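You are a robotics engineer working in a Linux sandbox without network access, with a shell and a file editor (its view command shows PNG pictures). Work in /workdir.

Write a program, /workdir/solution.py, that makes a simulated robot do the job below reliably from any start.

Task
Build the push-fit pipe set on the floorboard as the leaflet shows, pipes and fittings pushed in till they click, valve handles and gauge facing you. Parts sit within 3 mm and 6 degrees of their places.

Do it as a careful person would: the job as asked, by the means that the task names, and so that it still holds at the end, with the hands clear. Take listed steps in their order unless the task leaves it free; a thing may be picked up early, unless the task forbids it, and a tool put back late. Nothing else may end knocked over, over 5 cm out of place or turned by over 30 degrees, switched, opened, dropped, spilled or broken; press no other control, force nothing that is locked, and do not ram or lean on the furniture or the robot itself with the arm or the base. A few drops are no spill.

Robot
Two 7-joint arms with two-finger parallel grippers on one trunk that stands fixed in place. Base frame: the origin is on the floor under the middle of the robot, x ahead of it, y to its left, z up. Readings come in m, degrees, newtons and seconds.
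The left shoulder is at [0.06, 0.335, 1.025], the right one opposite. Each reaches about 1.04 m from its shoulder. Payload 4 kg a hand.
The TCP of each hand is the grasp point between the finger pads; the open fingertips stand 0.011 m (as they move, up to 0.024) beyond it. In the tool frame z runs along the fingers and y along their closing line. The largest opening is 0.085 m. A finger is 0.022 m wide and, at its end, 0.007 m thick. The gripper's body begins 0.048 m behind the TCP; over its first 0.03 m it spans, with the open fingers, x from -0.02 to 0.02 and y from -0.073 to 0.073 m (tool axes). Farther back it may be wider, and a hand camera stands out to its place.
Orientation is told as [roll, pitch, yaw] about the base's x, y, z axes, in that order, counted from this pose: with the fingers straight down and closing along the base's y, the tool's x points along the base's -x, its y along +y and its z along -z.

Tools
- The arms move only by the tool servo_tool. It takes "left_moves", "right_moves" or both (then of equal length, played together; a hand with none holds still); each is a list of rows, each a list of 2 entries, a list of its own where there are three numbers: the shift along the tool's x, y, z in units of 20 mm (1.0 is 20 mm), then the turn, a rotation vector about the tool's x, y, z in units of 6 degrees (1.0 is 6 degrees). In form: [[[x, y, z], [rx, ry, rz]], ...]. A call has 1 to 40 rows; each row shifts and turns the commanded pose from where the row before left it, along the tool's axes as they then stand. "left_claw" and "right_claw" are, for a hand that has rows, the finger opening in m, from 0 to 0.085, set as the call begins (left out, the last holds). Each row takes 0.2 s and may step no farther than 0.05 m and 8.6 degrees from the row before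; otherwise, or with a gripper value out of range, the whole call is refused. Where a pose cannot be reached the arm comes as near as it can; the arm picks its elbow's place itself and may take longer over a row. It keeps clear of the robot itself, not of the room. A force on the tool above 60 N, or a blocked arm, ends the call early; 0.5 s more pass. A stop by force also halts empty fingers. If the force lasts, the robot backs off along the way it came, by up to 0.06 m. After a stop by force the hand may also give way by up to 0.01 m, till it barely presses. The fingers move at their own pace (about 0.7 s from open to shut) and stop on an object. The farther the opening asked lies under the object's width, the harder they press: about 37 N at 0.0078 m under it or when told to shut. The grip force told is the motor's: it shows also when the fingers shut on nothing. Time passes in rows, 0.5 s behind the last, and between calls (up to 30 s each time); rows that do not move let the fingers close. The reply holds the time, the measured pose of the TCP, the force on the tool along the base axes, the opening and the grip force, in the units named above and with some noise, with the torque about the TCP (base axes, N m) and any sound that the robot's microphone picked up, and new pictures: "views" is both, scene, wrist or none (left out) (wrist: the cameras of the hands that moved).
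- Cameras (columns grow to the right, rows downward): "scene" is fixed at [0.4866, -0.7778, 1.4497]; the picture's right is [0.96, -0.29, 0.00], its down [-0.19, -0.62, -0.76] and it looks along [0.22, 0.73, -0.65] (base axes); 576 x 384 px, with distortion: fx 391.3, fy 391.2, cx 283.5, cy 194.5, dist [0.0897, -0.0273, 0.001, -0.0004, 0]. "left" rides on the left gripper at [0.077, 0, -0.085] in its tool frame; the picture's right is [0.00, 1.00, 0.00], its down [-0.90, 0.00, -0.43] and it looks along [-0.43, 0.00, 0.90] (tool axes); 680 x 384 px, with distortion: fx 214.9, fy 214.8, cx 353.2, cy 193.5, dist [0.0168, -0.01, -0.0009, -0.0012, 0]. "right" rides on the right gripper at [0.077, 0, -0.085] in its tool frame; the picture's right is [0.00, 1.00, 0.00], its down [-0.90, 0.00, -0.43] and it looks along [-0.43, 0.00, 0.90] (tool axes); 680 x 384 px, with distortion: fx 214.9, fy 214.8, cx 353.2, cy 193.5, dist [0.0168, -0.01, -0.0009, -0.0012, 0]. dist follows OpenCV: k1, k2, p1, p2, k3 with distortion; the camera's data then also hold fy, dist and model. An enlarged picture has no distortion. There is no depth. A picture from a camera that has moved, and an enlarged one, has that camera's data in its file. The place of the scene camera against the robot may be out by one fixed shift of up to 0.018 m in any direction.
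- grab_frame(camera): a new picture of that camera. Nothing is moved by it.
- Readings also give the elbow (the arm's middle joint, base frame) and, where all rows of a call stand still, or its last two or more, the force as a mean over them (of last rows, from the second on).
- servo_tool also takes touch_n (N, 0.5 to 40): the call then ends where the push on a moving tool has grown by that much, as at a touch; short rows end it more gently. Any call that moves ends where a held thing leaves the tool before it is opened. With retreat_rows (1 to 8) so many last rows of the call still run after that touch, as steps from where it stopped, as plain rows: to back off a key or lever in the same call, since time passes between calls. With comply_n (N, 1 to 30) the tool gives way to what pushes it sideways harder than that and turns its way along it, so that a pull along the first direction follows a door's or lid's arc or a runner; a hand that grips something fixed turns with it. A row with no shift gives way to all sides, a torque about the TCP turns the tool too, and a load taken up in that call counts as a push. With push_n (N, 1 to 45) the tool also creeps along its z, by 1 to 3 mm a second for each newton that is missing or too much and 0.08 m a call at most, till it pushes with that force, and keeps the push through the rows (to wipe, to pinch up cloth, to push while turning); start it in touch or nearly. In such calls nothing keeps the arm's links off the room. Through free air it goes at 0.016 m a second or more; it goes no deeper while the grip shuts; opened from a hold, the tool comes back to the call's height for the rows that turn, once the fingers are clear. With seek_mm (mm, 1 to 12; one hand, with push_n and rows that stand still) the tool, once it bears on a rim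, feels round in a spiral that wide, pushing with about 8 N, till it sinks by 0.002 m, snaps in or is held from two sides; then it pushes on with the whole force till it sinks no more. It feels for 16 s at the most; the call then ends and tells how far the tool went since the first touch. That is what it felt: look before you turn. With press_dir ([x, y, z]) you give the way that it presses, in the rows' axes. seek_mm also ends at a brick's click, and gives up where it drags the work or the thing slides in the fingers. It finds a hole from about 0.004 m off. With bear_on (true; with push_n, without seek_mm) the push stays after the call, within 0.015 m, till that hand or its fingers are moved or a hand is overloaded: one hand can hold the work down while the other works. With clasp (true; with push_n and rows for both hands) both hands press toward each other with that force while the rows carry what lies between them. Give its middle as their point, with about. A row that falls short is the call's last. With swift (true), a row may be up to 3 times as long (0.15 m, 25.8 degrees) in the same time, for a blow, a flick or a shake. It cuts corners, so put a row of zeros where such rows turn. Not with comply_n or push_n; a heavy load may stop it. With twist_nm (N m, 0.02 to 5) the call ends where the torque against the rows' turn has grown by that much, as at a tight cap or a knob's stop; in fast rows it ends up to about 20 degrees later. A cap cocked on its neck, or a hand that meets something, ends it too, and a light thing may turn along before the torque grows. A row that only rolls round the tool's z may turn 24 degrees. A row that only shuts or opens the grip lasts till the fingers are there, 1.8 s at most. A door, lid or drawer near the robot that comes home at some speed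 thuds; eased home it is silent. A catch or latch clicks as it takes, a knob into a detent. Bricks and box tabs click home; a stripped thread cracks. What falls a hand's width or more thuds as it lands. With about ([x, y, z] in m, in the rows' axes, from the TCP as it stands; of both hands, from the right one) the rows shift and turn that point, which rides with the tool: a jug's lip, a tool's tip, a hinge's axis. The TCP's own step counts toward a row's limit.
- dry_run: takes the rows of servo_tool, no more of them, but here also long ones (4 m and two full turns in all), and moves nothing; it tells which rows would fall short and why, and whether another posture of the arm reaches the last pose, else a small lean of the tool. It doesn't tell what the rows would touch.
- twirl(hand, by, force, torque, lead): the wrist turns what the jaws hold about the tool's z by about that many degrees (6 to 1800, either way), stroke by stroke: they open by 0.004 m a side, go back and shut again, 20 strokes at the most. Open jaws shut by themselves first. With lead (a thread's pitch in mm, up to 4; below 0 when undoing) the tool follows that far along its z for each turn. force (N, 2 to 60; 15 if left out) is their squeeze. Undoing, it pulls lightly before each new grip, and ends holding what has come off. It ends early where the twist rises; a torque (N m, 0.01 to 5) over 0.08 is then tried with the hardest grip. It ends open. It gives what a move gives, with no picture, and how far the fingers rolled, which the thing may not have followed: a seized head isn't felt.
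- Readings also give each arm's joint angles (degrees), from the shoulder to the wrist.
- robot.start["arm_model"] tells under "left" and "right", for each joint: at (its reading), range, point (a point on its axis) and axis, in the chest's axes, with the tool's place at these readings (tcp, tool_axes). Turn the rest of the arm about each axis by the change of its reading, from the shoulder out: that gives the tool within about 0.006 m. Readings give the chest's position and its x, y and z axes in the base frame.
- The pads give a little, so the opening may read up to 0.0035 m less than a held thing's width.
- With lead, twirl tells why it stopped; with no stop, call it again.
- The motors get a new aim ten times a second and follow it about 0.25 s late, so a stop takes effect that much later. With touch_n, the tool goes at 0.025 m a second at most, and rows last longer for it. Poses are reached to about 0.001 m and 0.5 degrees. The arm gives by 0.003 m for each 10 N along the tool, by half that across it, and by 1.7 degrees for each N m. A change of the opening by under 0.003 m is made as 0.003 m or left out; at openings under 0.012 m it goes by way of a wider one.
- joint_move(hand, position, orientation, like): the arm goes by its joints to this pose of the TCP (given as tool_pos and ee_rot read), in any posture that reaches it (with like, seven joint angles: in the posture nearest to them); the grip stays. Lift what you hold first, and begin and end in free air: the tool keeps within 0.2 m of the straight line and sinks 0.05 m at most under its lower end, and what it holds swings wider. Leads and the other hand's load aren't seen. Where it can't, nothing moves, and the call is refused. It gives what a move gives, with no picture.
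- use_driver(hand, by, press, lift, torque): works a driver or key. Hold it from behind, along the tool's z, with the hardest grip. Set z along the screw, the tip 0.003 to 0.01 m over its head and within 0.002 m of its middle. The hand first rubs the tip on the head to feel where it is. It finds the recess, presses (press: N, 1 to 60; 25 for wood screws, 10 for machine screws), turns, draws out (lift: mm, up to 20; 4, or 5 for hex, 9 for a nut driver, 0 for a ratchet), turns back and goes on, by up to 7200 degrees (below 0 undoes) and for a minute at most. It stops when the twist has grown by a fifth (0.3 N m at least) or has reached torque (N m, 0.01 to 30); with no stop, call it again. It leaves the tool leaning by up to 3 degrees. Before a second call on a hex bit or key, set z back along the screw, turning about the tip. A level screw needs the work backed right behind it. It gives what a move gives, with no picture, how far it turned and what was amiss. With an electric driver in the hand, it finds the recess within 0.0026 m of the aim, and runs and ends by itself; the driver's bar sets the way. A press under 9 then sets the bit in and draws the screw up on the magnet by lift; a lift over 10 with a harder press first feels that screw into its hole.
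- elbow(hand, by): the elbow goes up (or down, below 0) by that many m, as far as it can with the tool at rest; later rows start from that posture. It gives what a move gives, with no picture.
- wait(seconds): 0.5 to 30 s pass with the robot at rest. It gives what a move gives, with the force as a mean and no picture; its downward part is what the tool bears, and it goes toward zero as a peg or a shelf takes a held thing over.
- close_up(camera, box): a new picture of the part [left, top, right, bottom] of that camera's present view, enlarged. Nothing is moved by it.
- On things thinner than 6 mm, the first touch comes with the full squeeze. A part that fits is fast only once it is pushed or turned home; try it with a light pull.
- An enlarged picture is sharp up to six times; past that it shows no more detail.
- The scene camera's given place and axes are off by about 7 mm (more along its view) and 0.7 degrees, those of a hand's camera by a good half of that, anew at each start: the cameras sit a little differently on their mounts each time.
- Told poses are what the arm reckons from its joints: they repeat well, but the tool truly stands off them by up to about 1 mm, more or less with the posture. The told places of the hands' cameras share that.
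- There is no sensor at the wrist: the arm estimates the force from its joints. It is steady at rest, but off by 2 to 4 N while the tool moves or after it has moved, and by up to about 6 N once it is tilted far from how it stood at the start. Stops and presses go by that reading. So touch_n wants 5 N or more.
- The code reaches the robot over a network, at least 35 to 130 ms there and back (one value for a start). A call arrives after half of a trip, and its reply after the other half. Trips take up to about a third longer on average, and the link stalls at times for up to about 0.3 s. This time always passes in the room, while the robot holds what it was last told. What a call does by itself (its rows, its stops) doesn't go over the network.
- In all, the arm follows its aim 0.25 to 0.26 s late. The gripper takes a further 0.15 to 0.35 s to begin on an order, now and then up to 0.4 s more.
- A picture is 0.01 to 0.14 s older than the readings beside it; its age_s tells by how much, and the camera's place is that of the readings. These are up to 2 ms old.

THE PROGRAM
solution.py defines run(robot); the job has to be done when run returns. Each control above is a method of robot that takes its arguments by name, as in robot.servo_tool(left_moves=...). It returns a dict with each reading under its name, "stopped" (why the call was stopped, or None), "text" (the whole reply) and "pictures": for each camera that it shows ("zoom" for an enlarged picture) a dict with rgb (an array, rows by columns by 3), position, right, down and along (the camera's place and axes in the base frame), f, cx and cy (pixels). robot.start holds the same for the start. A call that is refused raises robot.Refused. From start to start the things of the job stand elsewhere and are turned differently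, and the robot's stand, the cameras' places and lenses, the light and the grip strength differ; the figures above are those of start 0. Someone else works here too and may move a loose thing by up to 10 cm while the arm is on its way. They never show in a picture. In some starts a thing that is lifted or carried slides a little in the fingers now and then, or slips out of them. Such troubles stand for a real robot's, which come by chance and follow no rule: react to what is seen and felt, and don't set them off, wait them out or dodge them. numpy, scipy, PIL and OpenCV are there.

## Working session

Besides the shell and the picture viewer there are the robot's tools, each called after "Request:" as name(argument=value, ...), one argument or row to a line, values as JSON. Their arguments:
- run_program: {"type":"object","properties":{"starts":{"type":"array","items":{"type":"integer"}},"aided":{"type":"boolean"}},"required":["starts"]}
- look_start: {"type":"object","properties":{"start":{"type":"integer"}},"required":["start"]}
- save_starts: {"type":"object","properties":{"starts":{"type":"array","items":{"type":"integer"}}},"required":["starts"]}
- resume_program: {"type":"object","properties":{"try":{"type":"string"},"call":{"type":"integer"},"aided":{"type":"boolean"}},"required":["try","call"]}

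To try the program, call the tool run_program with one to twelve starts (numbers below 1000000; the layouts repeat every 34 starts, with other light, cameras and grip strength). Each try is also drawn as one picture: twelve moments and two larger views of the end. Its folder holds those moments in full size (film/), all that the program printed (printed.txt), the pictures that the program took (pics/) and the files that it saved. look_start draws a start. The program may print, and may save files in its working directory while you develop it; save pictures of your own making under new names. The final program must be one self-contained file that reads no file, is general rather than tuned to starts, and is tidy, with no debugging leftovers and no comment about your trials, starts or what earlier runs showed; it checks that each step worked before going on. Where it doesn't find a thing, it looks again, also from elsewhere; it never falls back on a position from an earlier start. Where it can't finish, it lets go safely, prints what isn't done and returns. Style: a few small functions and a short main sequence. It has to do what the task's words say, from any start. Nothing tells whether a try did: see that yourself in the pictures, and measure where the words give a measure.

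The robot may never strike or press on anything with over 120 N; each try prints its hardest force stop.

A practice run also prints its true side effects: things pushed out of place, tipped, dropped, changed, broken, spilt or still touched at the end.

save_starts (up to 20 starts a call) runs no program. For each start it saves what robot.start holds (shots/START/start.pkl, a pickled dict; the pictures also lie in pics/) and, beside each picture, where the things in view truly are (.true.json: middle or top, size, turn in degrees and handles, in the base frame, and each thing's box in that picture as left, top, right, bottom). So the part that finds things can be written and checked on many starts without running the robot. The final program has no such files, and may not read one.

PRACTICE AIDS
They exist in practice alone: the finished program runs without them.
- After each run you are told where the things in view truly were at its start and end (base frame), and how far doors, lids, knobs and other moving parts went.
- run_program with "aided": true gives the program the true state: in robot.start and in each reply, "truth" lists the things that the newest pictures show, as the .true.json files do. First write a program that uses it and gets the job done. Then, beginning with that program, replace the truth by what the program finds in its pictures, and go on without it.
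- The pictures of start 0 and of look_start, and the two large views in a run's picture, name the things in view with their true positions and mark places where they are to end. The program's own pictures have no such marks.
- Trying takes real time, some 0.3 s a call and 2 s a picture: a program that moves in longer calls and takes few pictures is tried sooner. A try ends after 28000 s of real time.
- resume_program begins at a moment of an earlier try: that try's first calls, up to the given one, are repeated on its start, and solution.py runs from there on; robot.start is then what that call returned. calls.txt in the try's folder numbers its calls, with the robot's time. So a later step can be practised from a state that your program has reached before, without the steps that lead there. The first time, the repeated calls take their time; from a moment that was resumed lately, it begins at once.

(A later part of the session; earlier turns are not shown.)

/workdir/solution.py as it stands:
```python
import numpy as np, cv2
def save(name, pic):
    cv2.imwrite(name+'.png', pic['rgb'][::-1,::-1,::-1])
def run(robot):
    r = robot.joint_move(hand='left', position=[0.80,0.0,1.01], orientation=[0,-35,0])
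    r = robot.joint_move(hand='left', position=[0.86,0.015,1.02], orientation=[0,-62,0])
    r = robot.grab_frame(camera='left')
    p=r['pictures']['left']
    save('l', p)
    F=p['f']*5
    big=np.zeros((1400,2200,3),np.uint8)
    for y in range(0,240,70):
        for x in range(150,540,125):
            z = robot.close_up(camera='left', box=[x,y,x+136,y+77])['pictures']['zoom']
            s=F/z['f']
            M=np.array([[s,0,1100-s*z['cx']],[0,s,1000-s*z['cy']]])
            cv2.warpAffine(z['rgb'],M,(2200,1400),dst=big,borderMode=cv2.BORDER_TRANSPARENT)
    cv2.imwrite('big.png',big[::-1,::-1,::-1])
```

View /workdir/runs/005_start0/big.png

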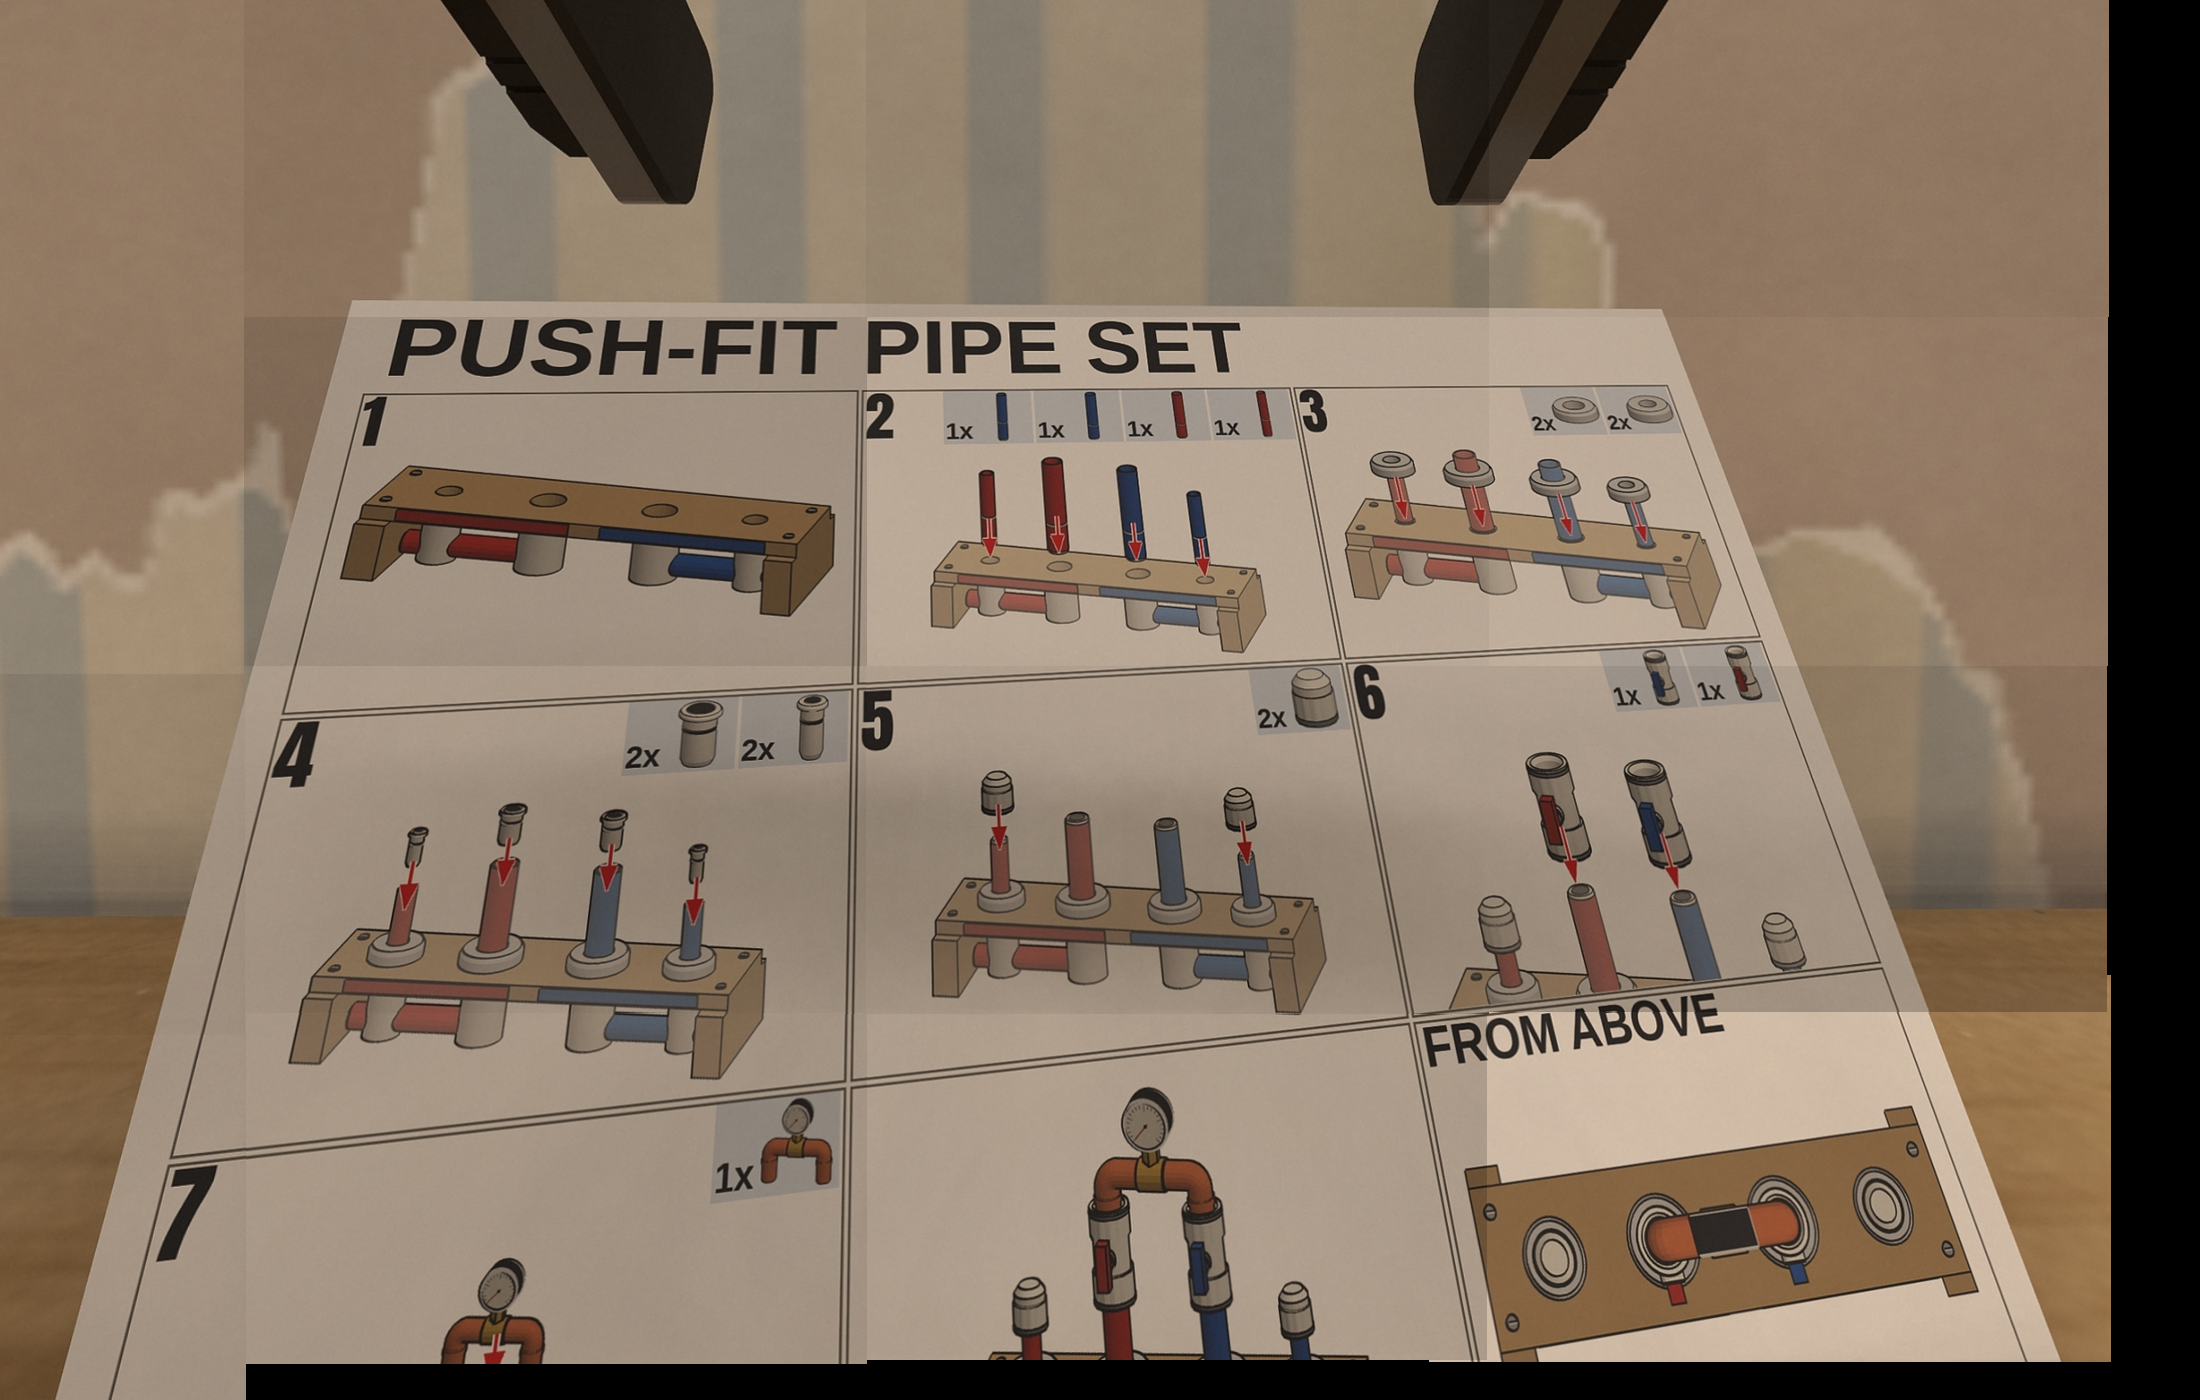

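```bash
cd /workdir; python3 -c "
import json,pickle,numpy as np,cv2
ims=[]
for s in range(20):
    T={}
    for c in ['scene','left','right']:
        for t in json.load(open(f'shots/{s}/pics/000_{c}.true.json'))['things']:
            T[(t['name'],tuple(t['centre']))]=t
    st=pickle.load(open(f'shots/{s}/start.pkl','rb'))
    print(s,len(T),st['pictures']['scene']['position'],st['left_tool_pos'],st['right_tool_pos'],st['chest position'])
    print('   ','; '.join(f\"{''.join(w[:2] for w in k[0].split())} {k[1][0]:.3f} {k[1][1]:.3f} {t['yaw']:.0f}\" for k,t in sorted(T.items())), set(t['foot_top_z'][0] for t in T.values()))
    ims.append(st['pictures']['scene']['rgb'][:,:,::-1])
print([i.shape for i in ims])
ims=[cv2.resize(i,(576,384)) for i in ims]
cv2.imwrite('pics/a.png',np.vstack([np.hstack(ims[i*3:i*3+3]) for i in range(4)]))
"
```

```text
0 16 [ 0.4866 -0.7778  1.4497] [0.5281, 0.1283, 1.0117] [0.393, -0.2391, 1.1068] [-0.0001, 0.0, 1.0247]
    blseva 0.698 -0.215 -123; pusten 0.734 -0.302 -88; pusten 0.773 -0.465 -100; reseva 0.740 -0.365 -108; thblpi 0.775 0.315 -90; thpico 0.662 -0.389 -92; thpico 0.705 0.357 -92; thpiin 0.642 0.197 -90; thpiin 0.642 0.267 -90; threpi 0.775 0.225 -90; wiblpi 0.835 0.225 -90; wipico 0.570 0.299 -97; wipico 0.597 -0.189 -73; wipiin 0.698 0.197 -90; wipiin 0.698 0.267 -90; wirepi 0.835 0.315 -90 {0.74, 0.748, 0.746}
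1 16 [0.3701 0.6546 1.7155] [0.3296, 0.5501, 1.0697] [0.4726, -0.269, 1.0302] [0.0, -0.0, 1.0249]
    blseva 0.785 -0.175 -104; pusten 0.567 -0.338 -64; pusten 0.745 -0.460 -70; reseva 0.709 -0.340 -64; thblpi 0.775 0.315 -90; thpico 0.624 -0.323 -84; thpico 0.724 0.350 -92; thpiin 0.642 0.197 -90; thpiin 0.642 0.267 -90; threpi 0.775 0.225 -90; wiblpi 0.835 0.225 -90; wipico 0.604 0.325 -92; wipico 0.607 -0.241 -116; wipiin 0.698 0.197 -90; wipiin 0.698 0.267 -90; wirepi 0.835 0.315 -90 {0.74, 0.748, 0.746}
2 16 [0.1869 0.6019 1.9496] [0.5168, 0.1673, 1.0402] [0.4215, -0.184, 1.0983] [0.0001, 0.0001, 1.0249]
    blseva 0.772 -0.162 -87; pusten 0.556 -0.351 -89; pusten 0.687 -0.300 -61; reseva 0.762 -0.318 -78; thblpi 0.775 0.315 -90; thpico 0.624 -0.370 -98; thpico 0.698 0.351 -57; thpiin 0.642 0.197 -90; thpiin 0.642 0.267 -90; threpi 0.775 0.225 -90; wiblpi 0.835 0.225 -90; wipico 0.555 0.379 -88; wipico 0.578 -0.237 -116; wipiin 0.698 0.197 -90; wipiin 0.698 0.267 -90; wirepi 0.835 0.315 -90 {0.74, 0.748, 0.746}
3 16 [ 0.5204 -0.5999  1.5981] [0.4465, 0.1075, 1.0887] [0.4945, -0.2261, 1.0678] [-0.0002, 0.0001, 1.0248]
    blseva 0.728 -0.278 -109; pusten 0.559 -0.303 -117; pusten 0.662 -0.408 -119; reseva 0.827 -0.216 -78; thblpi 0.775 0.315 -90; thpico 0.580 0.281 -114; thpico 0.641 -0.273 -58; thpiin 0.642 0.197 -90; thpiin 0.642 0.267 -90; threpi 0.775 0.225 -90; wiblpi 0.835 0.225 -90; wipico 0.564 -0.185 -77; wipico 0.757 0.394 -88; wipiin 0.698 0.197 -90; wipiin 0.698 0.267 -90; wirepi 0.835 0.315 -90 {0.74, 0.748, 0.746}
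4 16 [0.4305 0.6347 1.5061] [0.4502, 0.0912, 1.074] [0.4556, -0.2966, 1.0938] [0.0001, -0.0001, 1.0249]
    blseva 0.737 -0.255 -79; pusten 0.551 -0.437 -97; pusten 0.703 -0.448 -109; reseva 0.699 -0.318 -77; thblpi 0.775 0.315 -90; thpico 0.626 -0.373 -84; thpico 0.704 0.325 -110; thpiin 0.642 0.197 -90; thpiin 0.642 0.267 -90; threpi 0.775 0.225 -90; wiblpi 0.835 0.225 -90; wipico 0.617 0.331 -102; wipico 0.631 -0.196 -72; wipiin 0.698 0.197 -90; wipiin 0.698 0.267 -90; wirepi 0.835 0.315 -90 {0.74, 0.748, 0.746}
5 16 [0.486  0.6701 1.5625] [0.4229, 0.1804, 1.088] [0.4681, -0.2768, 1.0952] [0.0, 0.0001, 1.0249]
    blseva 0.766 -0.216 -88; pusten 0.548 -0.441 -77; pusten 0.686 -0.329 -78; reseva 0.760 -0.332 -85; thblpi 0.775 0.315 -90; thpico 0.639 0.324 -89; thpico 0.703 -0.393 -103; thpiin 0.642 0.197 -90; thpiin 0.642 0.267 -90; threpi 0.775 0.225 -90; wiblpi 0.835 0.225 -90; wipico 0.617 0.402 -110; wipico 0.624 -0.250 -81; wipiin 0.698 0.197 -90; wipiin 0.698 0.267 -90; wirepi 0.835 0.315 -90 {0.74, 0.748, 0.746}
6 16 [0.1665 0.4437 1.7598] [0.3303, 0.5509, 1.0571] [0.4867, -0.2423, 1.0062] [0.0001, -0.0, 1.0247]
    blseva 0.809 -0.152 -85; pusten 0.665 -0.393 -58; pusten 0.739 -0.465 -104; reseva 0.741 -0.362 -90; thblpi 0.775 0.315 -90; thpico 0.609 -0.239 -72; thpico 0.715 0.331 -127; thpiin 0.642 0.197 -90; thpiin 0.642 0.267 -90; threpi 0.775 0.225 -90; wiblpi 0.835 0.225 -90; wipico 0.565 0.290 -85; wipico 0.741 -0.240 -92; wipiin 0.698 0.197 -90; wipiin 0.698 0.267 -90; wirepi 0.835 0.315 -90 {0.74, 0.748, 0.746}
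7 16 [ 0.3682 -1.034   1.6821] [0.4239, 0.6322, 1.0037] [0.4991, -0.2159, 1.0358] [0.0001, -0.0001, 1.0247]
    blseva 0.806 -0.170 -86; pusten 0.624 -0.391 -103; pusten 0.766 -0.425 -85; reseva 0.745 -0.328 -108; thblpi 0.775 0.315 -90; thpico 0.683 0.325 -93; thpico 0.734 -0.239 -85; thpiin 0.642 0.197 -90; thpiin 0.642 0.267 -90; threpi 0.775 0.225 -90; wiblpi 0.835 0.225 -90; wipico 0.565 0.368 -81; wipico 0.597 -0.259 -65; wipiin 0.698 0.197 -90; wipiin 0.698 0.267 -90; wirepi 0.835 0.315 -90 {0.74, 0.748, 0.746}
8 16 [0.3469 0.5831 1.7732] [0.444, 0.6072, 1.0613] [0.4568, -0.2941, 1.072] [0.0, 0.0003, 1.0248]
    blseva 0.722 -0.250 -88; pusten 0.621 -0.463 -100; pusten 0.761 -0.465 -61; reseva 0.695 -0.323 -70; thblpi 0.775 0.315 -90; thpico 0.556 -0.356 -76; thpico 0.570 0.251 -68; thpiin 0.642 0.197 -90; thpiin 0.642 0.267 -90; threpi 0.775 0.225 -90; wiblpi 0.835 0.225 -90; wipico 0.610 -0.174 -93; wipico 0.616 0.359 -68; wipiin 0.698 0.197 -90; wipiin 0.698 0.267 -90; wirepi 0.835 0.315 -90 {0.74, 0.748, 0.746}
9 16 [0.3338 0.9565 1.6808] [0.4456, 0.1131, 1.0673] [0.4926, -0.2301, 1.0296] [0.0, 0.0001, 1.0248]
    blseva 0.630 -0.132 -82; pusten 0.562 -0.403 -59; pusten 0.680 -0.395 -61; reseva 0.758 -0.336 -85; thblpi 0.775 0.315 -90; thpico 0.606 -0.238 -118; thpico 0.736 0.380 -109; thpiin 0.642 0.197 -90; thpiin 0.642 0.267 -90; threpi 0.775 0.225 -90; wiblpi 0.835 0.225 -90; wipico 0.577 0.311 -91; wipico 0.677 -0.238 -85; wipiin 0.698 0.197 -90; wipiin 0.698 0.267 -90; wirepi 0.835 0.315 -90 {0.74, 0.748, 0.746}
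10 16 [ 0.3647 -0.7261  1.4121] [0.4162, 0.1949, 1.0868] [0.489, -0.2379, 1.071] [-0.0, -0.0001, 1.0248]
    blseva 0.739 -0.243 -71; pusten 0.718 -0.429 -98; pusten 0.757 -0.330 -80; reseva 0.697 -0.371 -91; thblpi 0.775 0.315 -90; thpico 0.665 -0.224 -116; thpico 0.728 0.344 -87; thpiin 0.642 0.197 -90; thpiin 0.642 0.267 -90; threpi 0.775 0.225 -90; wiblpi 0.835 0.225 -90; wipico 0.552 0.347 -94; wipico 0.587 -0.245 -104; wipiin 0.698 0.197 -90; wipiin 0.698 0.267 -90; wirepi 0.835 0.315 -90 {0.74, 0.748, 0.746}
11 16 [0.4534 0.4771 1.6511] [0.4241, 0.1781, 1.105] [0.4824, -0.2513, 1.0797] [0.0001, 0.0001, 1.0247]
    blseva 0.778 -0.168 -107; pusten 0.672 -0.410 -69; pusten 0.723 -0.467 -123; reseva 0.725 -0.318 -97; thblpi 0.775 0.315 -90; thpico 0.637 -0.217 -90; thpico 0.667 0.321 -115; thpiin 0.642 0.197 -90; thpiin 0.642 0.267 -90; threpi 0.775 0.225 -90; wiblpi 0.835 0.225 -90; wipico 0.562 -0.225 -101; wipico 0.584 0.238 -83; wipiin 0.698 0.197 -90; wipiin 0.698 0.267 -90; wirepi 0.835 0.315 -90 {0.74, 0.748, 0.746}
12 16 [ 0.4768 -0.6943  1.5469] [0.4909, 0.2353, 1.044] [0.509, -0.1902, 1.02] [-0.0, 0.0001, 1.0248]
    blseva 0.784 -0.238 -91; pusten 0.569 -0.374 -97; pusten 0.656 -0.410 -124; reseva 0.751 -0.349 -123; thblpi 0.775 0.315 -90; thpico 0.579 -0.250 -98; thpico 0.763 0.394 -112; thpiin 0.642 0.197 -90; thpiin 0.642 0.267 -90; threpi 0.775 0.225 -90; wiblpi 0.835 0.225 -90; wipico 0.623 0.317 -96; wipico 0.665 -0.250 -92; wipiin 0.698 0.197 -90; wipiin 0.698 0.267 -90; wirepi 0.835 0.315 -90 {0.74, 0.748, 0.746}
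13 16 [ 0.0867 -0.6003  1.9243] [0.4996, 0.215, 1.0176] [0.4842, -0.2472, 1.0391] [0.0001, 0.0, 1.0248]
    blseva 0.608 -0.146 -61; pusten 0.635 -0.463 -78; pusten 0.775 -0.362 -98; reseva 0.838 -0.227 -62; thblpi 0.775 0.315 -90; thpico 0.580 -0.324 -114; thpico 0.698 0.342 -83; thpiin 0.642 0.197 -90; thpiin 0.642 0.267 -90; threpi 0.775 0.225 -90; wiblpi 0.835 0.225 -90; wipico 0.575 0.243 -79; wipico 0.714 -0.300 -95; wipiin 0.698 0.197 -90; wipiin 0.698 0.267 -90; wirepi 0.835 0.315 -90 {0.74, 0.748, 0.746}
14 16 [0.6092 0.6541 1.5751] [0.4461, 0.1109, 1.1062] [0.4935, -0.229, 1.0108] [-0.0001, -0.0001, 1.0249]
    blseva 0.801 -0.153 -117; pusten 0.627 -0.416 -63; pusten 0.696 -0.472 -117; reseva 0.699 -0.351 -73; thblpi 0.775 0.315 -90; thpico 0.565 -0.367 -124; thpico 0.763 0.376 -97; thpiin 0.642 0.197 -90; thpiin 0.642 0.267 -90; threpi 0.775 0.225 -90; wiblpi 0.835 0.225 -90; wipico 0.582 -0.217 -81; wipico 0.627 0.399 -79; wipiin 0.698 0.197 -90; wipiin 0.698 0.267 -90; wirepi 0.835 0.315 -90 {0.74, 0.748, 0.746}
15 16 [0.3775 0.6541 1.3876] [0.4413, 0.13, 1.0918] [0.4877, -0.2406, 1.0347] [0.0001, 0.0, 1.0249]
    blseva 0.790 -0.200 -60; pusten 0.617 -0.411 -123; pusten 0.676 -0.463 -109; reseva 0.700 -0.365 -87; thblpi 0.775 0.315 -90; thpico 0.596 -0.304 -79; thpico 0.696 0.327 -60; thpiin 0.642 0.197 -90; thpiin 0.642 0.267 -90; threpi 0.775 0.225 -90; wiblpi 0.835 0.225 -90; wipico 0.571 0.320 -116; wipico 0.660 -0.219 -57; wipiin 0.698 0.197 -90; wipiin 0.698 0.267 -90; wirepi 0.835 0.315 -90 {0.74, 0.748, 0.746}
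16 16 [ 0.2594 -0.7111  1.4334] [0.5022, 0.2081, 1.0098] [0.4207, -0.1859, 1.0962] [0.0001, 0.0001, 1.0248]
    blseva 0.720 -0.231 -119; pusten 0.693 -0.466 -95; pusten 0.763 -0.319 -69; reseva 0.696 -0.342 -113; thblpi 0.775 0.315 -90; thpico 0.617 -0.381 -96; thpico 0.776 0.397 -107; thpiin 0.642 0.197 -90; thpiin 0.642 0.267 -90; threpi 0.775 0.225 -90; wiblpi 0.835 0.225 -90; wipico 0.585 0.370 -79; wipico 0.604 -0.265 -82; wipiin 0.698 0.197 -90; wipiin 0.698 0.267 -90; wirepi 0.835 0.315 -90 {0.74, 0.748, 0.746}
17 16 [ 0.279  -1.0742  1.5412] [0.4994, 0.2147, 1.0573] [0.4283, -0.1664, 1.1069] [-0.0001, 0.0, 1.0249]
    blseva 0.600 -0.138 -60; pusten 0.600 -0.451 -69; pusten 0.654 -0.425 -113; reseva 0.737 -0.336 -123; thblpi 0.775 0.315 -90; thpico 0.748 -0.251 -109; thpico 0.786 0.383 -92; thpiin 0.642 0.197 -90; thpiin 0.642 0.267 -90; threpi 0.775 0.225 -90; wiblpi 0.835 0.225 -90; wipico 0.583 0.295 -93; wipico 0.599 -0.221 -93; wipiin 0.698 0.197 -90; wipiin 0.698 0.267 -90; wirepi 0.835 0.315 -90 {0.74, 0.748, 0.746}
18 16 [-0.0411  1.0516  1.9077] [0.4169, 0.194, 1.0841] [0.4968, -0.2208, 1.0553] [0.0002, -0.0001, 1.0248]
    blseva 0.738 -0.227 -63; pusten 0.591 -0.392 -119; pusten 0.737 -0.329 -122; reseva 0.822 -0.225 -104; thblpi 0.775 0.315 -90; thpico 0.634 -0.312 -113; thpico 0.706 0.339 -78; thpiin 0.642 0.197 -90; thpiin 0.642 0.267 -90; threpi 0.775 0.225 -90; wiblpi 0.835 0.225 -90; wipico 0.558 -0.136 -91; wipico 0.566 0.321 -71; wipiin 0.698 0.197 -90; wipiin 0.698 0.267 -90; wirepi 0.835 0.315 -90 {0.74, 0.748, 0.746}
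19 16 [ 0.3823 -0.889   1.884 ] [0.5178, 0.1651, 1.0322] [0.4144, -0.1989, 1.1008] [0.0, 0.0001, 1.025]
    blseva 0.727 -0.239 -118; pusten 0.558 -0.429 -98; pusten 0.713 -0.418 -84; reseva 0.697 -0.342 -113; thblpi 0.775 0.315 -90; thpico 0.607 -0.268 -69; thpico 0.703 0.398 -78; thpiin 0.642 0.197 -90; thpiin 0.642 0.267 -90; threpi 0.775 0.225 -90; wiblpi 0.835 0.225 -90; wipico 0.568 0.348 -96; wipico 0.605 -0.180 -76; wipiin 0.698 0.197 -90; wipiin 0.698 0.267 -90; wirepi 0.835 0.315 -90 {0.74, 0.748, 0.746}
[(384, 576, 3), (384, 576, 3), (384, 576, 3), (384, 576, 3), (384, 576, 3), (384, 576, 3), (384, 576, 3), (384, 576, 3), (384, 576, 3), (384, 576, 3), (384, 576, 3), (384, 576, 3), (384, 576, 3), (384, 576, 3), (384, 576, 3), (384, 576, 3), (384, 576, 3), (384, 576, 3), (384, 576, 3), (384, 576, 3)]
```

View /workdir/pics/a.png

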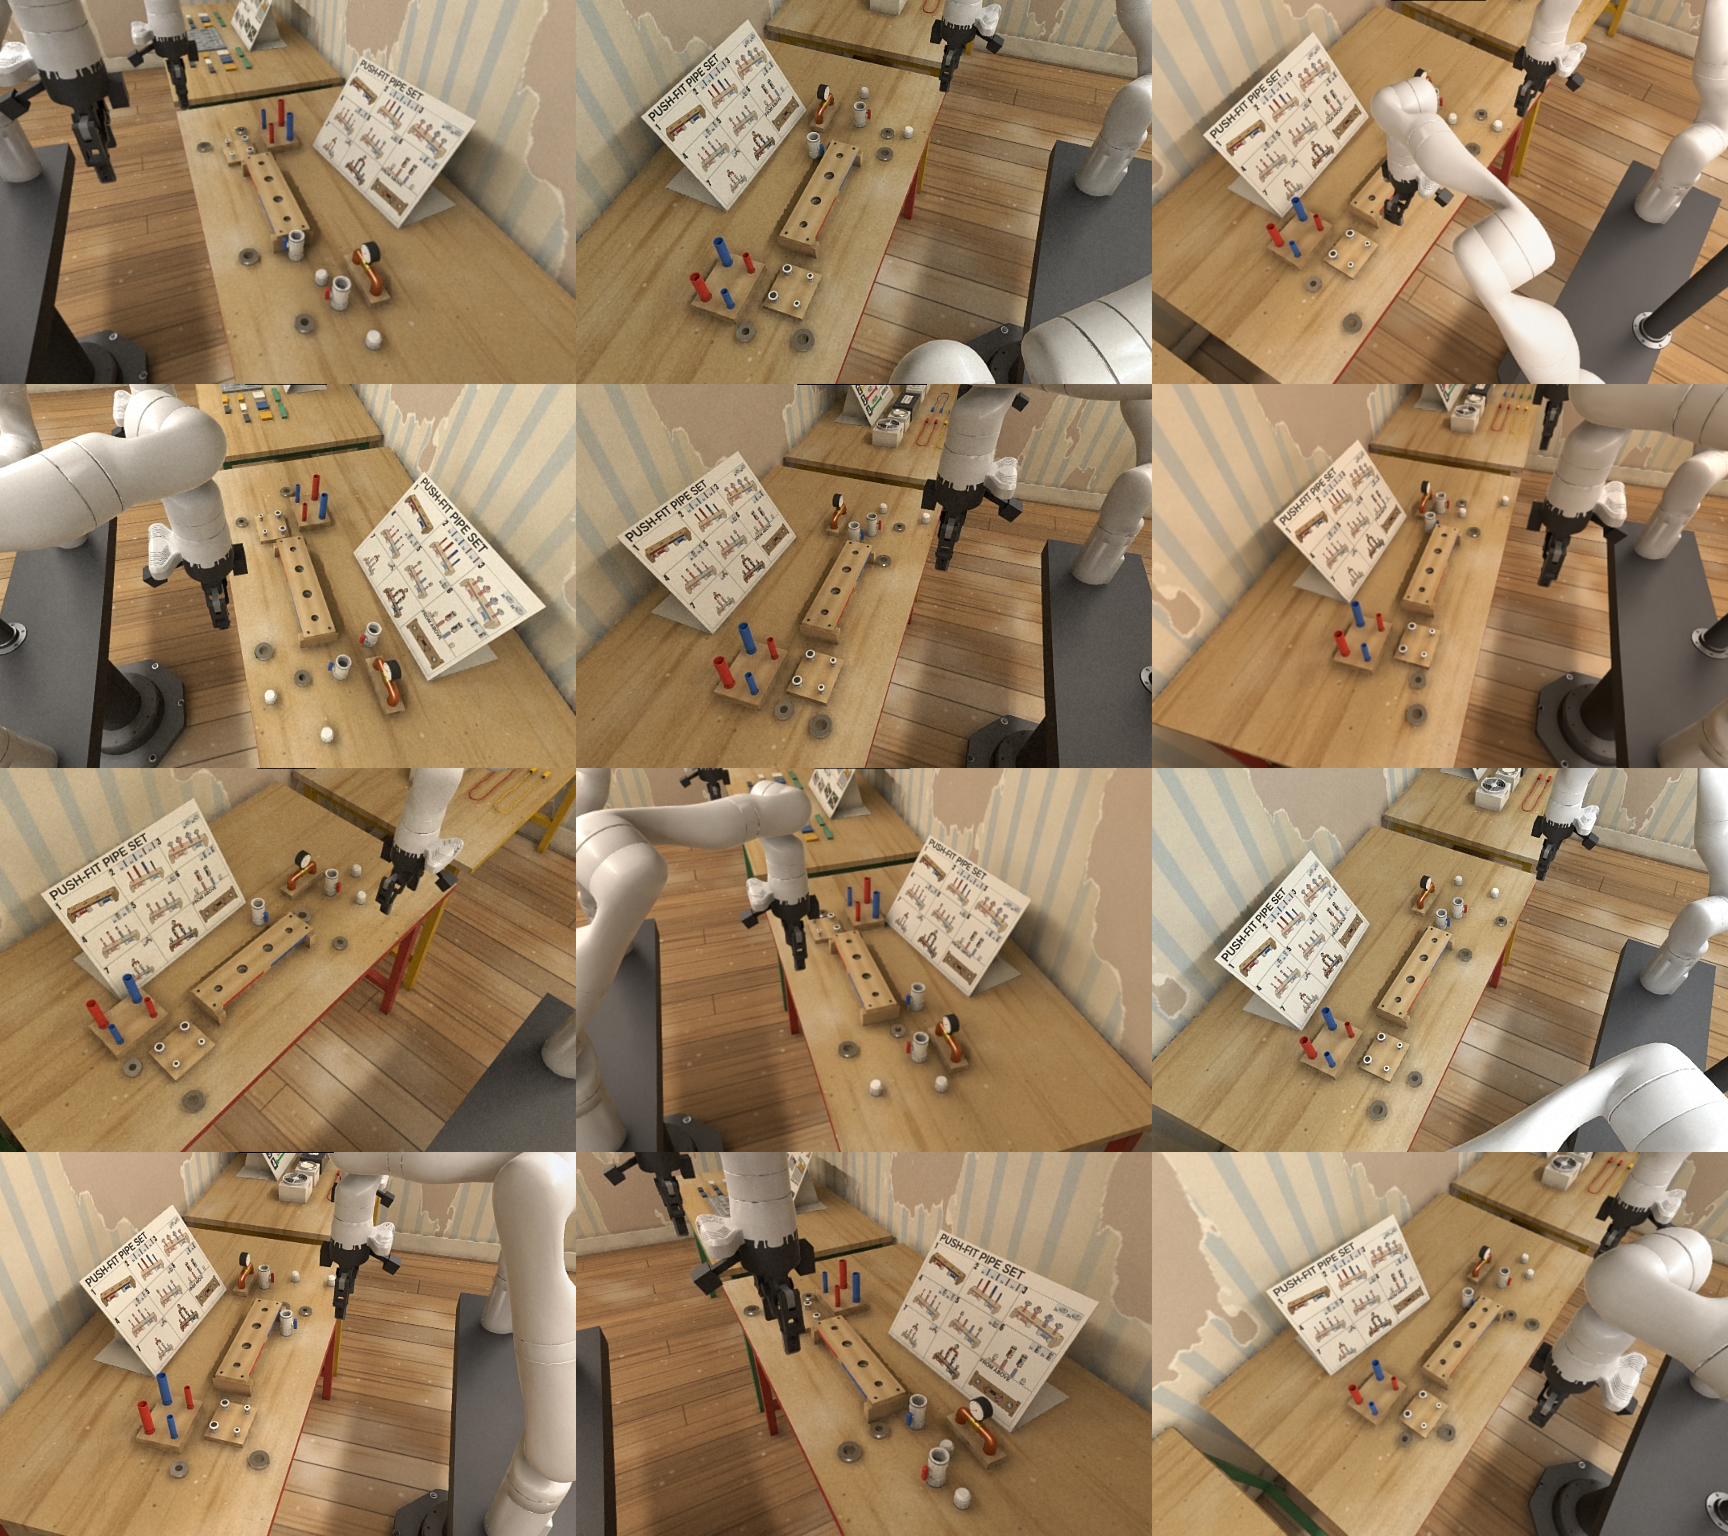

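```bash
mkdir -p /workdir/dev; cd /workdir; cat > dev/base.py <<'EOF'
import numpy as np, cv2, pickle
from scipy.spatial.transform import Rotation as Ro
DOWN=np.diag([-1.,1,-1])
def rot(r,p,y): return Ro.from_euler('xyz',[r,p,y],degrees=True).as_matrix()@DOWN
class Arm:
    def __init__(s,robot,side):
        s.robot=robot; s.side=side; s.upd(robot.start)
    def upd(s,r):
        s.r=r
        s.p=np.array(r[s.side+'_tool_pos']); s.R=rot(*r[s.side+'_ee_rot'])
        s.f=np.array(r[s.side+'_ft_force']); s.w=r[s.side+'_grip_width']
        return r
    def rows(s,p,R,step=0.04,astep=8):
        d=np.array(p)-s.p; rv=Ro.from_matrix(s.R.T@R).as_rotvec()
        n=int(max(1,np.ceil(np.linalg.norm(d)/step),np.ceil(np.degrees(np.linalg.norm(rv))/astep)))
        out=[]
        for i in range(n):
            Ri=s.R@Ro.from_rotvec(rv*i/n).as_matrix()
            out.append([(Ri.T@d/n/0.02).tolist(),(np.degrees(rv)/n/6).tolist()])
        return out
    def servo(s,rows,claw=None,**k):
        k[s.side+'_moves']=rows
        if claw is not None: k[s.side+'_claw']=claw
        return s.upd(s.robot.servo_tool(**k))
    def go(s,p,R=None,claw=None,step=0.04,**k):
        R=s.R if R is None else R
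        return s.servo(s.rows(p,R,step),claw,**k)
    def still(s,n=1,claw=None,**k): return s.servo([[[0,0,0],[0,0,0]]]*n,claw,**k)
    def say(s,t=''):
        r=s.r
        print(t,r['clock'],s.p,r[s.side+'_ee_rot'],'F',s.f,'T',r[s.side+'_wrist_torque'],'w',s.w,r[s.side+'_finger_force'],r['stopped'],[l for l in r['text'].split('\n') if not l.startswith(('left_','right_','clock','chest'))])
    def snap(s,name):
        p=s.robot.grab_frame(camera=s.side)['pictures'][s.side]
        pickle.dump((p,s.p,s.R),open(name+'.pkl','wb')); s.pic=p
        return p
    def zoom(s,name,P,size):
        p=s.pic; d=np.array(P)-p['position']; z=d@p['along']
        u=p['cx']+p['f']*(d@p['right'])/z; v=p['cy']+p['f']*(d@p['down'])/z
        h=max(32,p['f']*size/z/2); w=h*680/384
        u=np.clip(u,w,680-w); v=np.clip(v,h,384-h)
        q=s.robot.close_up(camera=s.side,box=[int(u-w),int(v-h),int(u+w),int(v+h)])['pictures']['zoom']
        pickle.dump((q,s.p,s.R),open(name+'.pkl','wb'))
        return q
EOF
cat > dev/e1.py <<'EOF'
def run(robot):
    L=Arm(robot,'left'); Rr=Arm(robot,'right')
    Rr.go([0.45,-0.4,1.1],rot(0,0,0))
    for nm,p,o,zs in [('board',[0.72,0.0,0.93],(0,0,0),[([0.70,0,0.8],0.2)]),
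                      ('ins',[0.70,0.23,0.89],(0,0,0),[([0.67,0.23,0.776],0.12)]),
                      ('insf',[0.62,0.23,0.86],(0,-30,0),[([0.67,0.23,0.776],0.1)]),
                      ('pipes',[0.80,0.27,0.96],(0,0,0),[([0.805,0.27,0.83],0.15)]),
                      ('boardf',[0.62,0.0,0.90],(0,-45,0),[([0.70,0.0,0.78],0.17)]),
                      ]:
        L.go([L.p[0],L.p[1],1.0]); L.go([p[0],p[1],1.0],rot(*o)); L.go(p,rot(*o)); L.say(nm); L.go(p,rot(*o)); L.say(nm)
        L.snap(nm)
        for i,(P,s) in enumerate(zs): L.zoom(nm+'_z%d'%i,P,s)
    L.go([0.5,0.3,1.05],rot(0,0,0))
    L=Rr
    for nm,p,o,zs in [('right',[0.70,-0.30,0.95],(0,0,0),[([0.74,-0.365,0.78],0.1),([0.82,-0.33,0.8],0.13),([0.662,-0.389,0.75],0.06),([0.734,-0.302,0.76],0.06)]),
                      ('rightf',[0.66,-0.33,0.92],(0,-45,0),[([0.74,-0.365,0.78],0.1),([0.82,-0.33,0.8],0.13),([0.662,-0.389,0.75],0.06),([0.734,-0.302,0.76],0.06)]),
                      ]:
        L.go([L.p[0],L.p[1],1.0]); L.go([p[0],p[1],1.0],rot(*o)); L.go(p,rot(*o)); L.say(nm); L.go(p,rot(*o)); L.say(nm)
        L.snap(nm)
        for i,(P,s) in enumerate(zs): L.zoom(nm+'_z%d'%i,P,s)
EOF
cat dev/base.py dev/e1.py > solution.py
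cat > dev/mont.py <<'EOF'
import sys,glob,cv2,numpy as np,pickle
def load(f):
    if f.endswith('.pkl'):
        p=pickle.load(open(f,'rb'))
        p=p[0] if isinstance(p,(tuple,list)) else p
        return p['rgb'][::-1,::-1,::-1].copy()
    return cv2.imread(f)
n=int(sys.argv[1]); fs=sys.argv[2:]
ims=[]
for f in fs:
    i=load(f); 
    if i.shape[:2]!=(384,680):
        s=min(680/i.shape[1],384/i.shape[0]); i=cv2.resize(i,None,fx=s,fy=s); o=np.zeros((384,680,3),np.uint8); o[:i.shape[0],:i.shape[1]]=i[:384,:680]; i=o
    cv2.putText(i,f.split('/')[-1][:-4],(3,14),0,0.5,(0,255,255),1); ims.append(i)
while len(ims)%n: ims.append(np.zeros_like(ims[0]))
cv2.imwrite('/workdir/pics/m.png',np.vstack([np.hstack(ims[i:i+n]) for i in range(0,len(ims),n)]))
EOF
```

```text
(no output)
```

Request:
run_program(
  starts=[0],
  aided=true,
)

```text
start 0: the program ran to its end; ended at 50 s after 50 calls; force stops 0; side effects: none; picture: runs/006_start0/film.png
truly, at the start (base frame, m): thin pipe collar middle [0.705, 0.357, 0.745], turned -92.0 degrees; thin pipe insert middle [0.642, 0.267, 0.762], turned -90.0 degrees; wide pipe collar middle [0.597, -0.189, 0.745], turned -73.0 degrees; wide pipe insert middle [0.698, 0.197, 0.762], turned -90.0 degrees; wide pipe collar middle [0.57, 0.299, 0.745], turned -97.0 degrees; wide pipe insert middle [0.698, 0.267, 0.762], turned -90.0 degrees; thin pipe collar middle [0.662, -0.389, 0.745], turned -92.0 degrees; thin pipe insert middle [0.642, 0.197, 0.762], turned -90.0 degrees; thin red pipe middle [0.775, 0.225, 0.79], turned -90.0 degrees; push-fit stop end middle [0.773, -0.465, 0.755], turned -100.0 degrees; wide red pipe middle [0.835, 0.315, 0.802], turned -90.0 degrees; red service valve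 middle [0.74, -0.365, 0.776], turned -108.0 degrees; wide blue pipe middle [0.835, 0.225, 0.802], turned -90.0 degrees; blue service valve middle [0.698, -0.215, 0.776], turned -123.0 degrees; thin blue pipe middle [0.775, 0.315, 0.79], turned -90.0 degrees; push-fit stop end middle [0.734, -0.302, 0.755], turned -88.0 degrees
truly, at the end (base frame, m): thin pipe collar middle [0.705, 0.357, 0.745], turned -92.0 degrees; thin pipe insert middle [0.642, 0.267, 0.762], turned -90.0 degrees; wide pipe collar middle [0.597, -0.189, 0.745], turned -73.0 degrees; wide pipe insert middle [0.698, 0.197, 0.762], turned -90.0 degrees; wide pipe collar middle [0.57, 0.299, 0.745], turned -97.0 degrees; wide pipe insert middle [0.698, 0.267, 0.762], turned -90.0 degrees; thin pipe collar middle [0.662, -0.389, 0.745], turned -92.0 degrees; thin pipe insert middle [0.642, 0.197, 0.762], turned -90.0 degrees; thin red pipe middle [0.775, 0.225, 0.79], turned -90.0 degrees; push-fit stop end middle [0.773, -0.465, 0.755], turned -100.0 degrees; wide red pipe middle [0.835, 0.315, 0.802], turned -90.0 degrees; red service valve middle [0.74, -0.365, 0.776], turned -108.0 degrees; wide blue pipe middle [0.835, 0.225, 0.802], turned -90.0 degrees; blue service valve middle [0.698, -0.215, 0.776], turned -123.0 degrees; thin blue pipe middle [0.775, 0.315, 0.79], turned -90.0 degrees; push-fit stop end middle [0.734, -0.302, 0.755], turned -88.0 degrees
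[20.0, -320.0]"]
ins 14.0 [0.7    0.2315 0.8895] [0.2, 0.0, 0.1] F [ 0.4  0.7 -0.2] T [-0.04, 0.05, 0.17] w 0.0852 0.0 None ["left joints allow a turn about the tool's z of: [20.0, -360.0]"]
ins 14.8 [0.7005 0.2295 0.8905] [0.2, 0.0, 0.1] F [ 0.8  0.9 -0.2] T [-0.26, 0.2, 0.09] w 0.0852 0.1 None ["left joints allow a turn about the tool's z of: [20.0, -360.0]"]
insf 19.4 [0.6193 0.2285 0.8601] [-0.4, -29.6, 0.2] F [-1.1  0.8 -1.5] T [-0.04, -0.2, 0.15] w 0.0852 0.0 None ["left joints allow a turn about the tool's z of: [80.0, -360.0]"]
insf 20.2 [0.6205 0.2306 0.8601] [0.1, -30.2, -0.1] F [-1.1  1.3 -2. ] T [-0.24, -0.35, 0.05] w 0.0852 0.0 None ["left joints allow a turn about the tool's z of: [80.0, -360.0]"]
pipes 25.3 [0.7663 0.2624 0.9983] [0.2, -5.8, -0.1] F [ 0.6 -0.4 -0.6] T [0.08, 0.11, 0.15] w 0.0852 0.1 None ['left hand out of reach, approached as far as the arm can: row 1 (row 1: joint 4, 7 at its end (1 is at the shoulder); short by 0.026 m and 3.0 degrees)', "left joints allow a turn about the tool's z of: [0.0, -340.0]"]
pipes 26.1 [0.7665 0.2634 0.9975] [0.2, -5.8, -0.1] F [ 0.7 -0.9 -0.8] T [0.13, 0.08, 0.18] w 0.0852 0.0 None ['left hand out of reach, approached as far as the arm can: row 1 (row 1: joint 4, 7 at its end (1 is at the shoulder); short by 0.025 m and 3.0 degrees)', "left joints allow a turn about the tool's z of: [0.0, -340.0]"]
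boardf 32.2 [6.198e-01 1.000e-04 9.010e-01] [0.2, -45.4, -0.3] F [ 0.   2.6 -0.7] T [-0.3, -0.12, -0.01] w 0.0852 0.1 None ["left joints allow a turn about the tool's z of: [110.0, -360.0]"]
boardf 33.8 [ 6.197e-01 -1.000e-04  8.999e-01] [-0.2, -44.7, 0.5] F [ 0.   2.  -0.7] T [-0.18, -0.26, -0.06] w 0.0852 0.1 None ["left joints allow a turn about the tool's z of: [100.0, -360.0]"]
right 42.5 [ 0.6998 -0.2986  0.9489] [0.0, 0.1, 0.0] F [ 1.4 -0.9  0. ] T [0.1, 0.27, -0.08] w 0.0852 0.0 None ["right joints allow a turn about the tool's z of: [360.0, -20.0]"]
right 43.3 [ 0.7006 -0.3     0.9508] [0.0, 0.1, 0.0] F [ 1.4 -1.  -0.4] T [0.18, 0.31, -0.01] w 0.0852 0.2 None ["right joints allow a turn about the tool's z of: [360.0, -20.0]"]
rightf 49.0 [ 0.6603 -0.3307  0.9202] [-0.2, -45.1, -0.1] F [-1.2  1.3 -0.1] T [-0.37, 0.07, 0.02] w 0.0852 0.0 None ["right joints allow a turn about the tool's z of: [300.0, -170.0]"]
rightf 49.8 [ 0.6603 -0.3306  0.9202] [-0.2, -45.1, -0.1] F [-1.   1.4  0.1] T [-0.37, 0.09, 0.02] w 0.0852 0.1 None ["right joints allow a turn about the tool's z of: [310.0, -170.0]"]
```

```bash
cd /workdir; cut -c1-330 runs/006_start0/printed.txt | head -3; d=runs/006_start0; python3 dev/mont.py 3 $d/board.pkl $d/board_z0.pkl $d/boardf_z0.pkl $d/ins.pkl $d/ins_z0.pkl $d/insf_z0.pkl $d/pipes.pkl $d/pipes_z0.pkl $d/right.pkl $d/right_z[012].pkl $d/rightf_z[013].pkl
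```

```text
board 5.8 [0.6735 0.0306 0.9932] [-0.2, -0.3, -0.1] F [-0.8  0.9 -0.3] T [-0.09, 0.03, 0.14] w 0.0852 0.1 None ['left hand out of reach, approached as far as the arm can: row 1 (row 1: joint 4 at its end (1 is at the shoulder); short by 0.023 m and 0.0 degrees)', "left joints allow a turn about the tool's z of: [20.0, -320.0]"]
board 6.9 [0.6771 0.0286 0.9871] [-0.3, -0.7, 0.0] F [0.9 0.5 0.7] T [-0.1, 0.05, 0.11] w 0.0852 0.2 None ['left hand out of reach, approached as far as the arm can: row 1 (row 1: joint 4 at its end (1 is at the shoulder); short by 0.02 m and 0.0 degrees)', "left joints allow a turn about the tool's z of: [20.0, -320.0]"]
ins 14.0 [0.7    0.2315 0.8895] [0.2, 0.0, 0.1] F [ 0.4  0.7 -0.2] T [-0.04, 0.05, 0.17] w 0.0852 0.0 None ["left joints allow a turn about the tool's z of: [20.0, -360.0]"]
```

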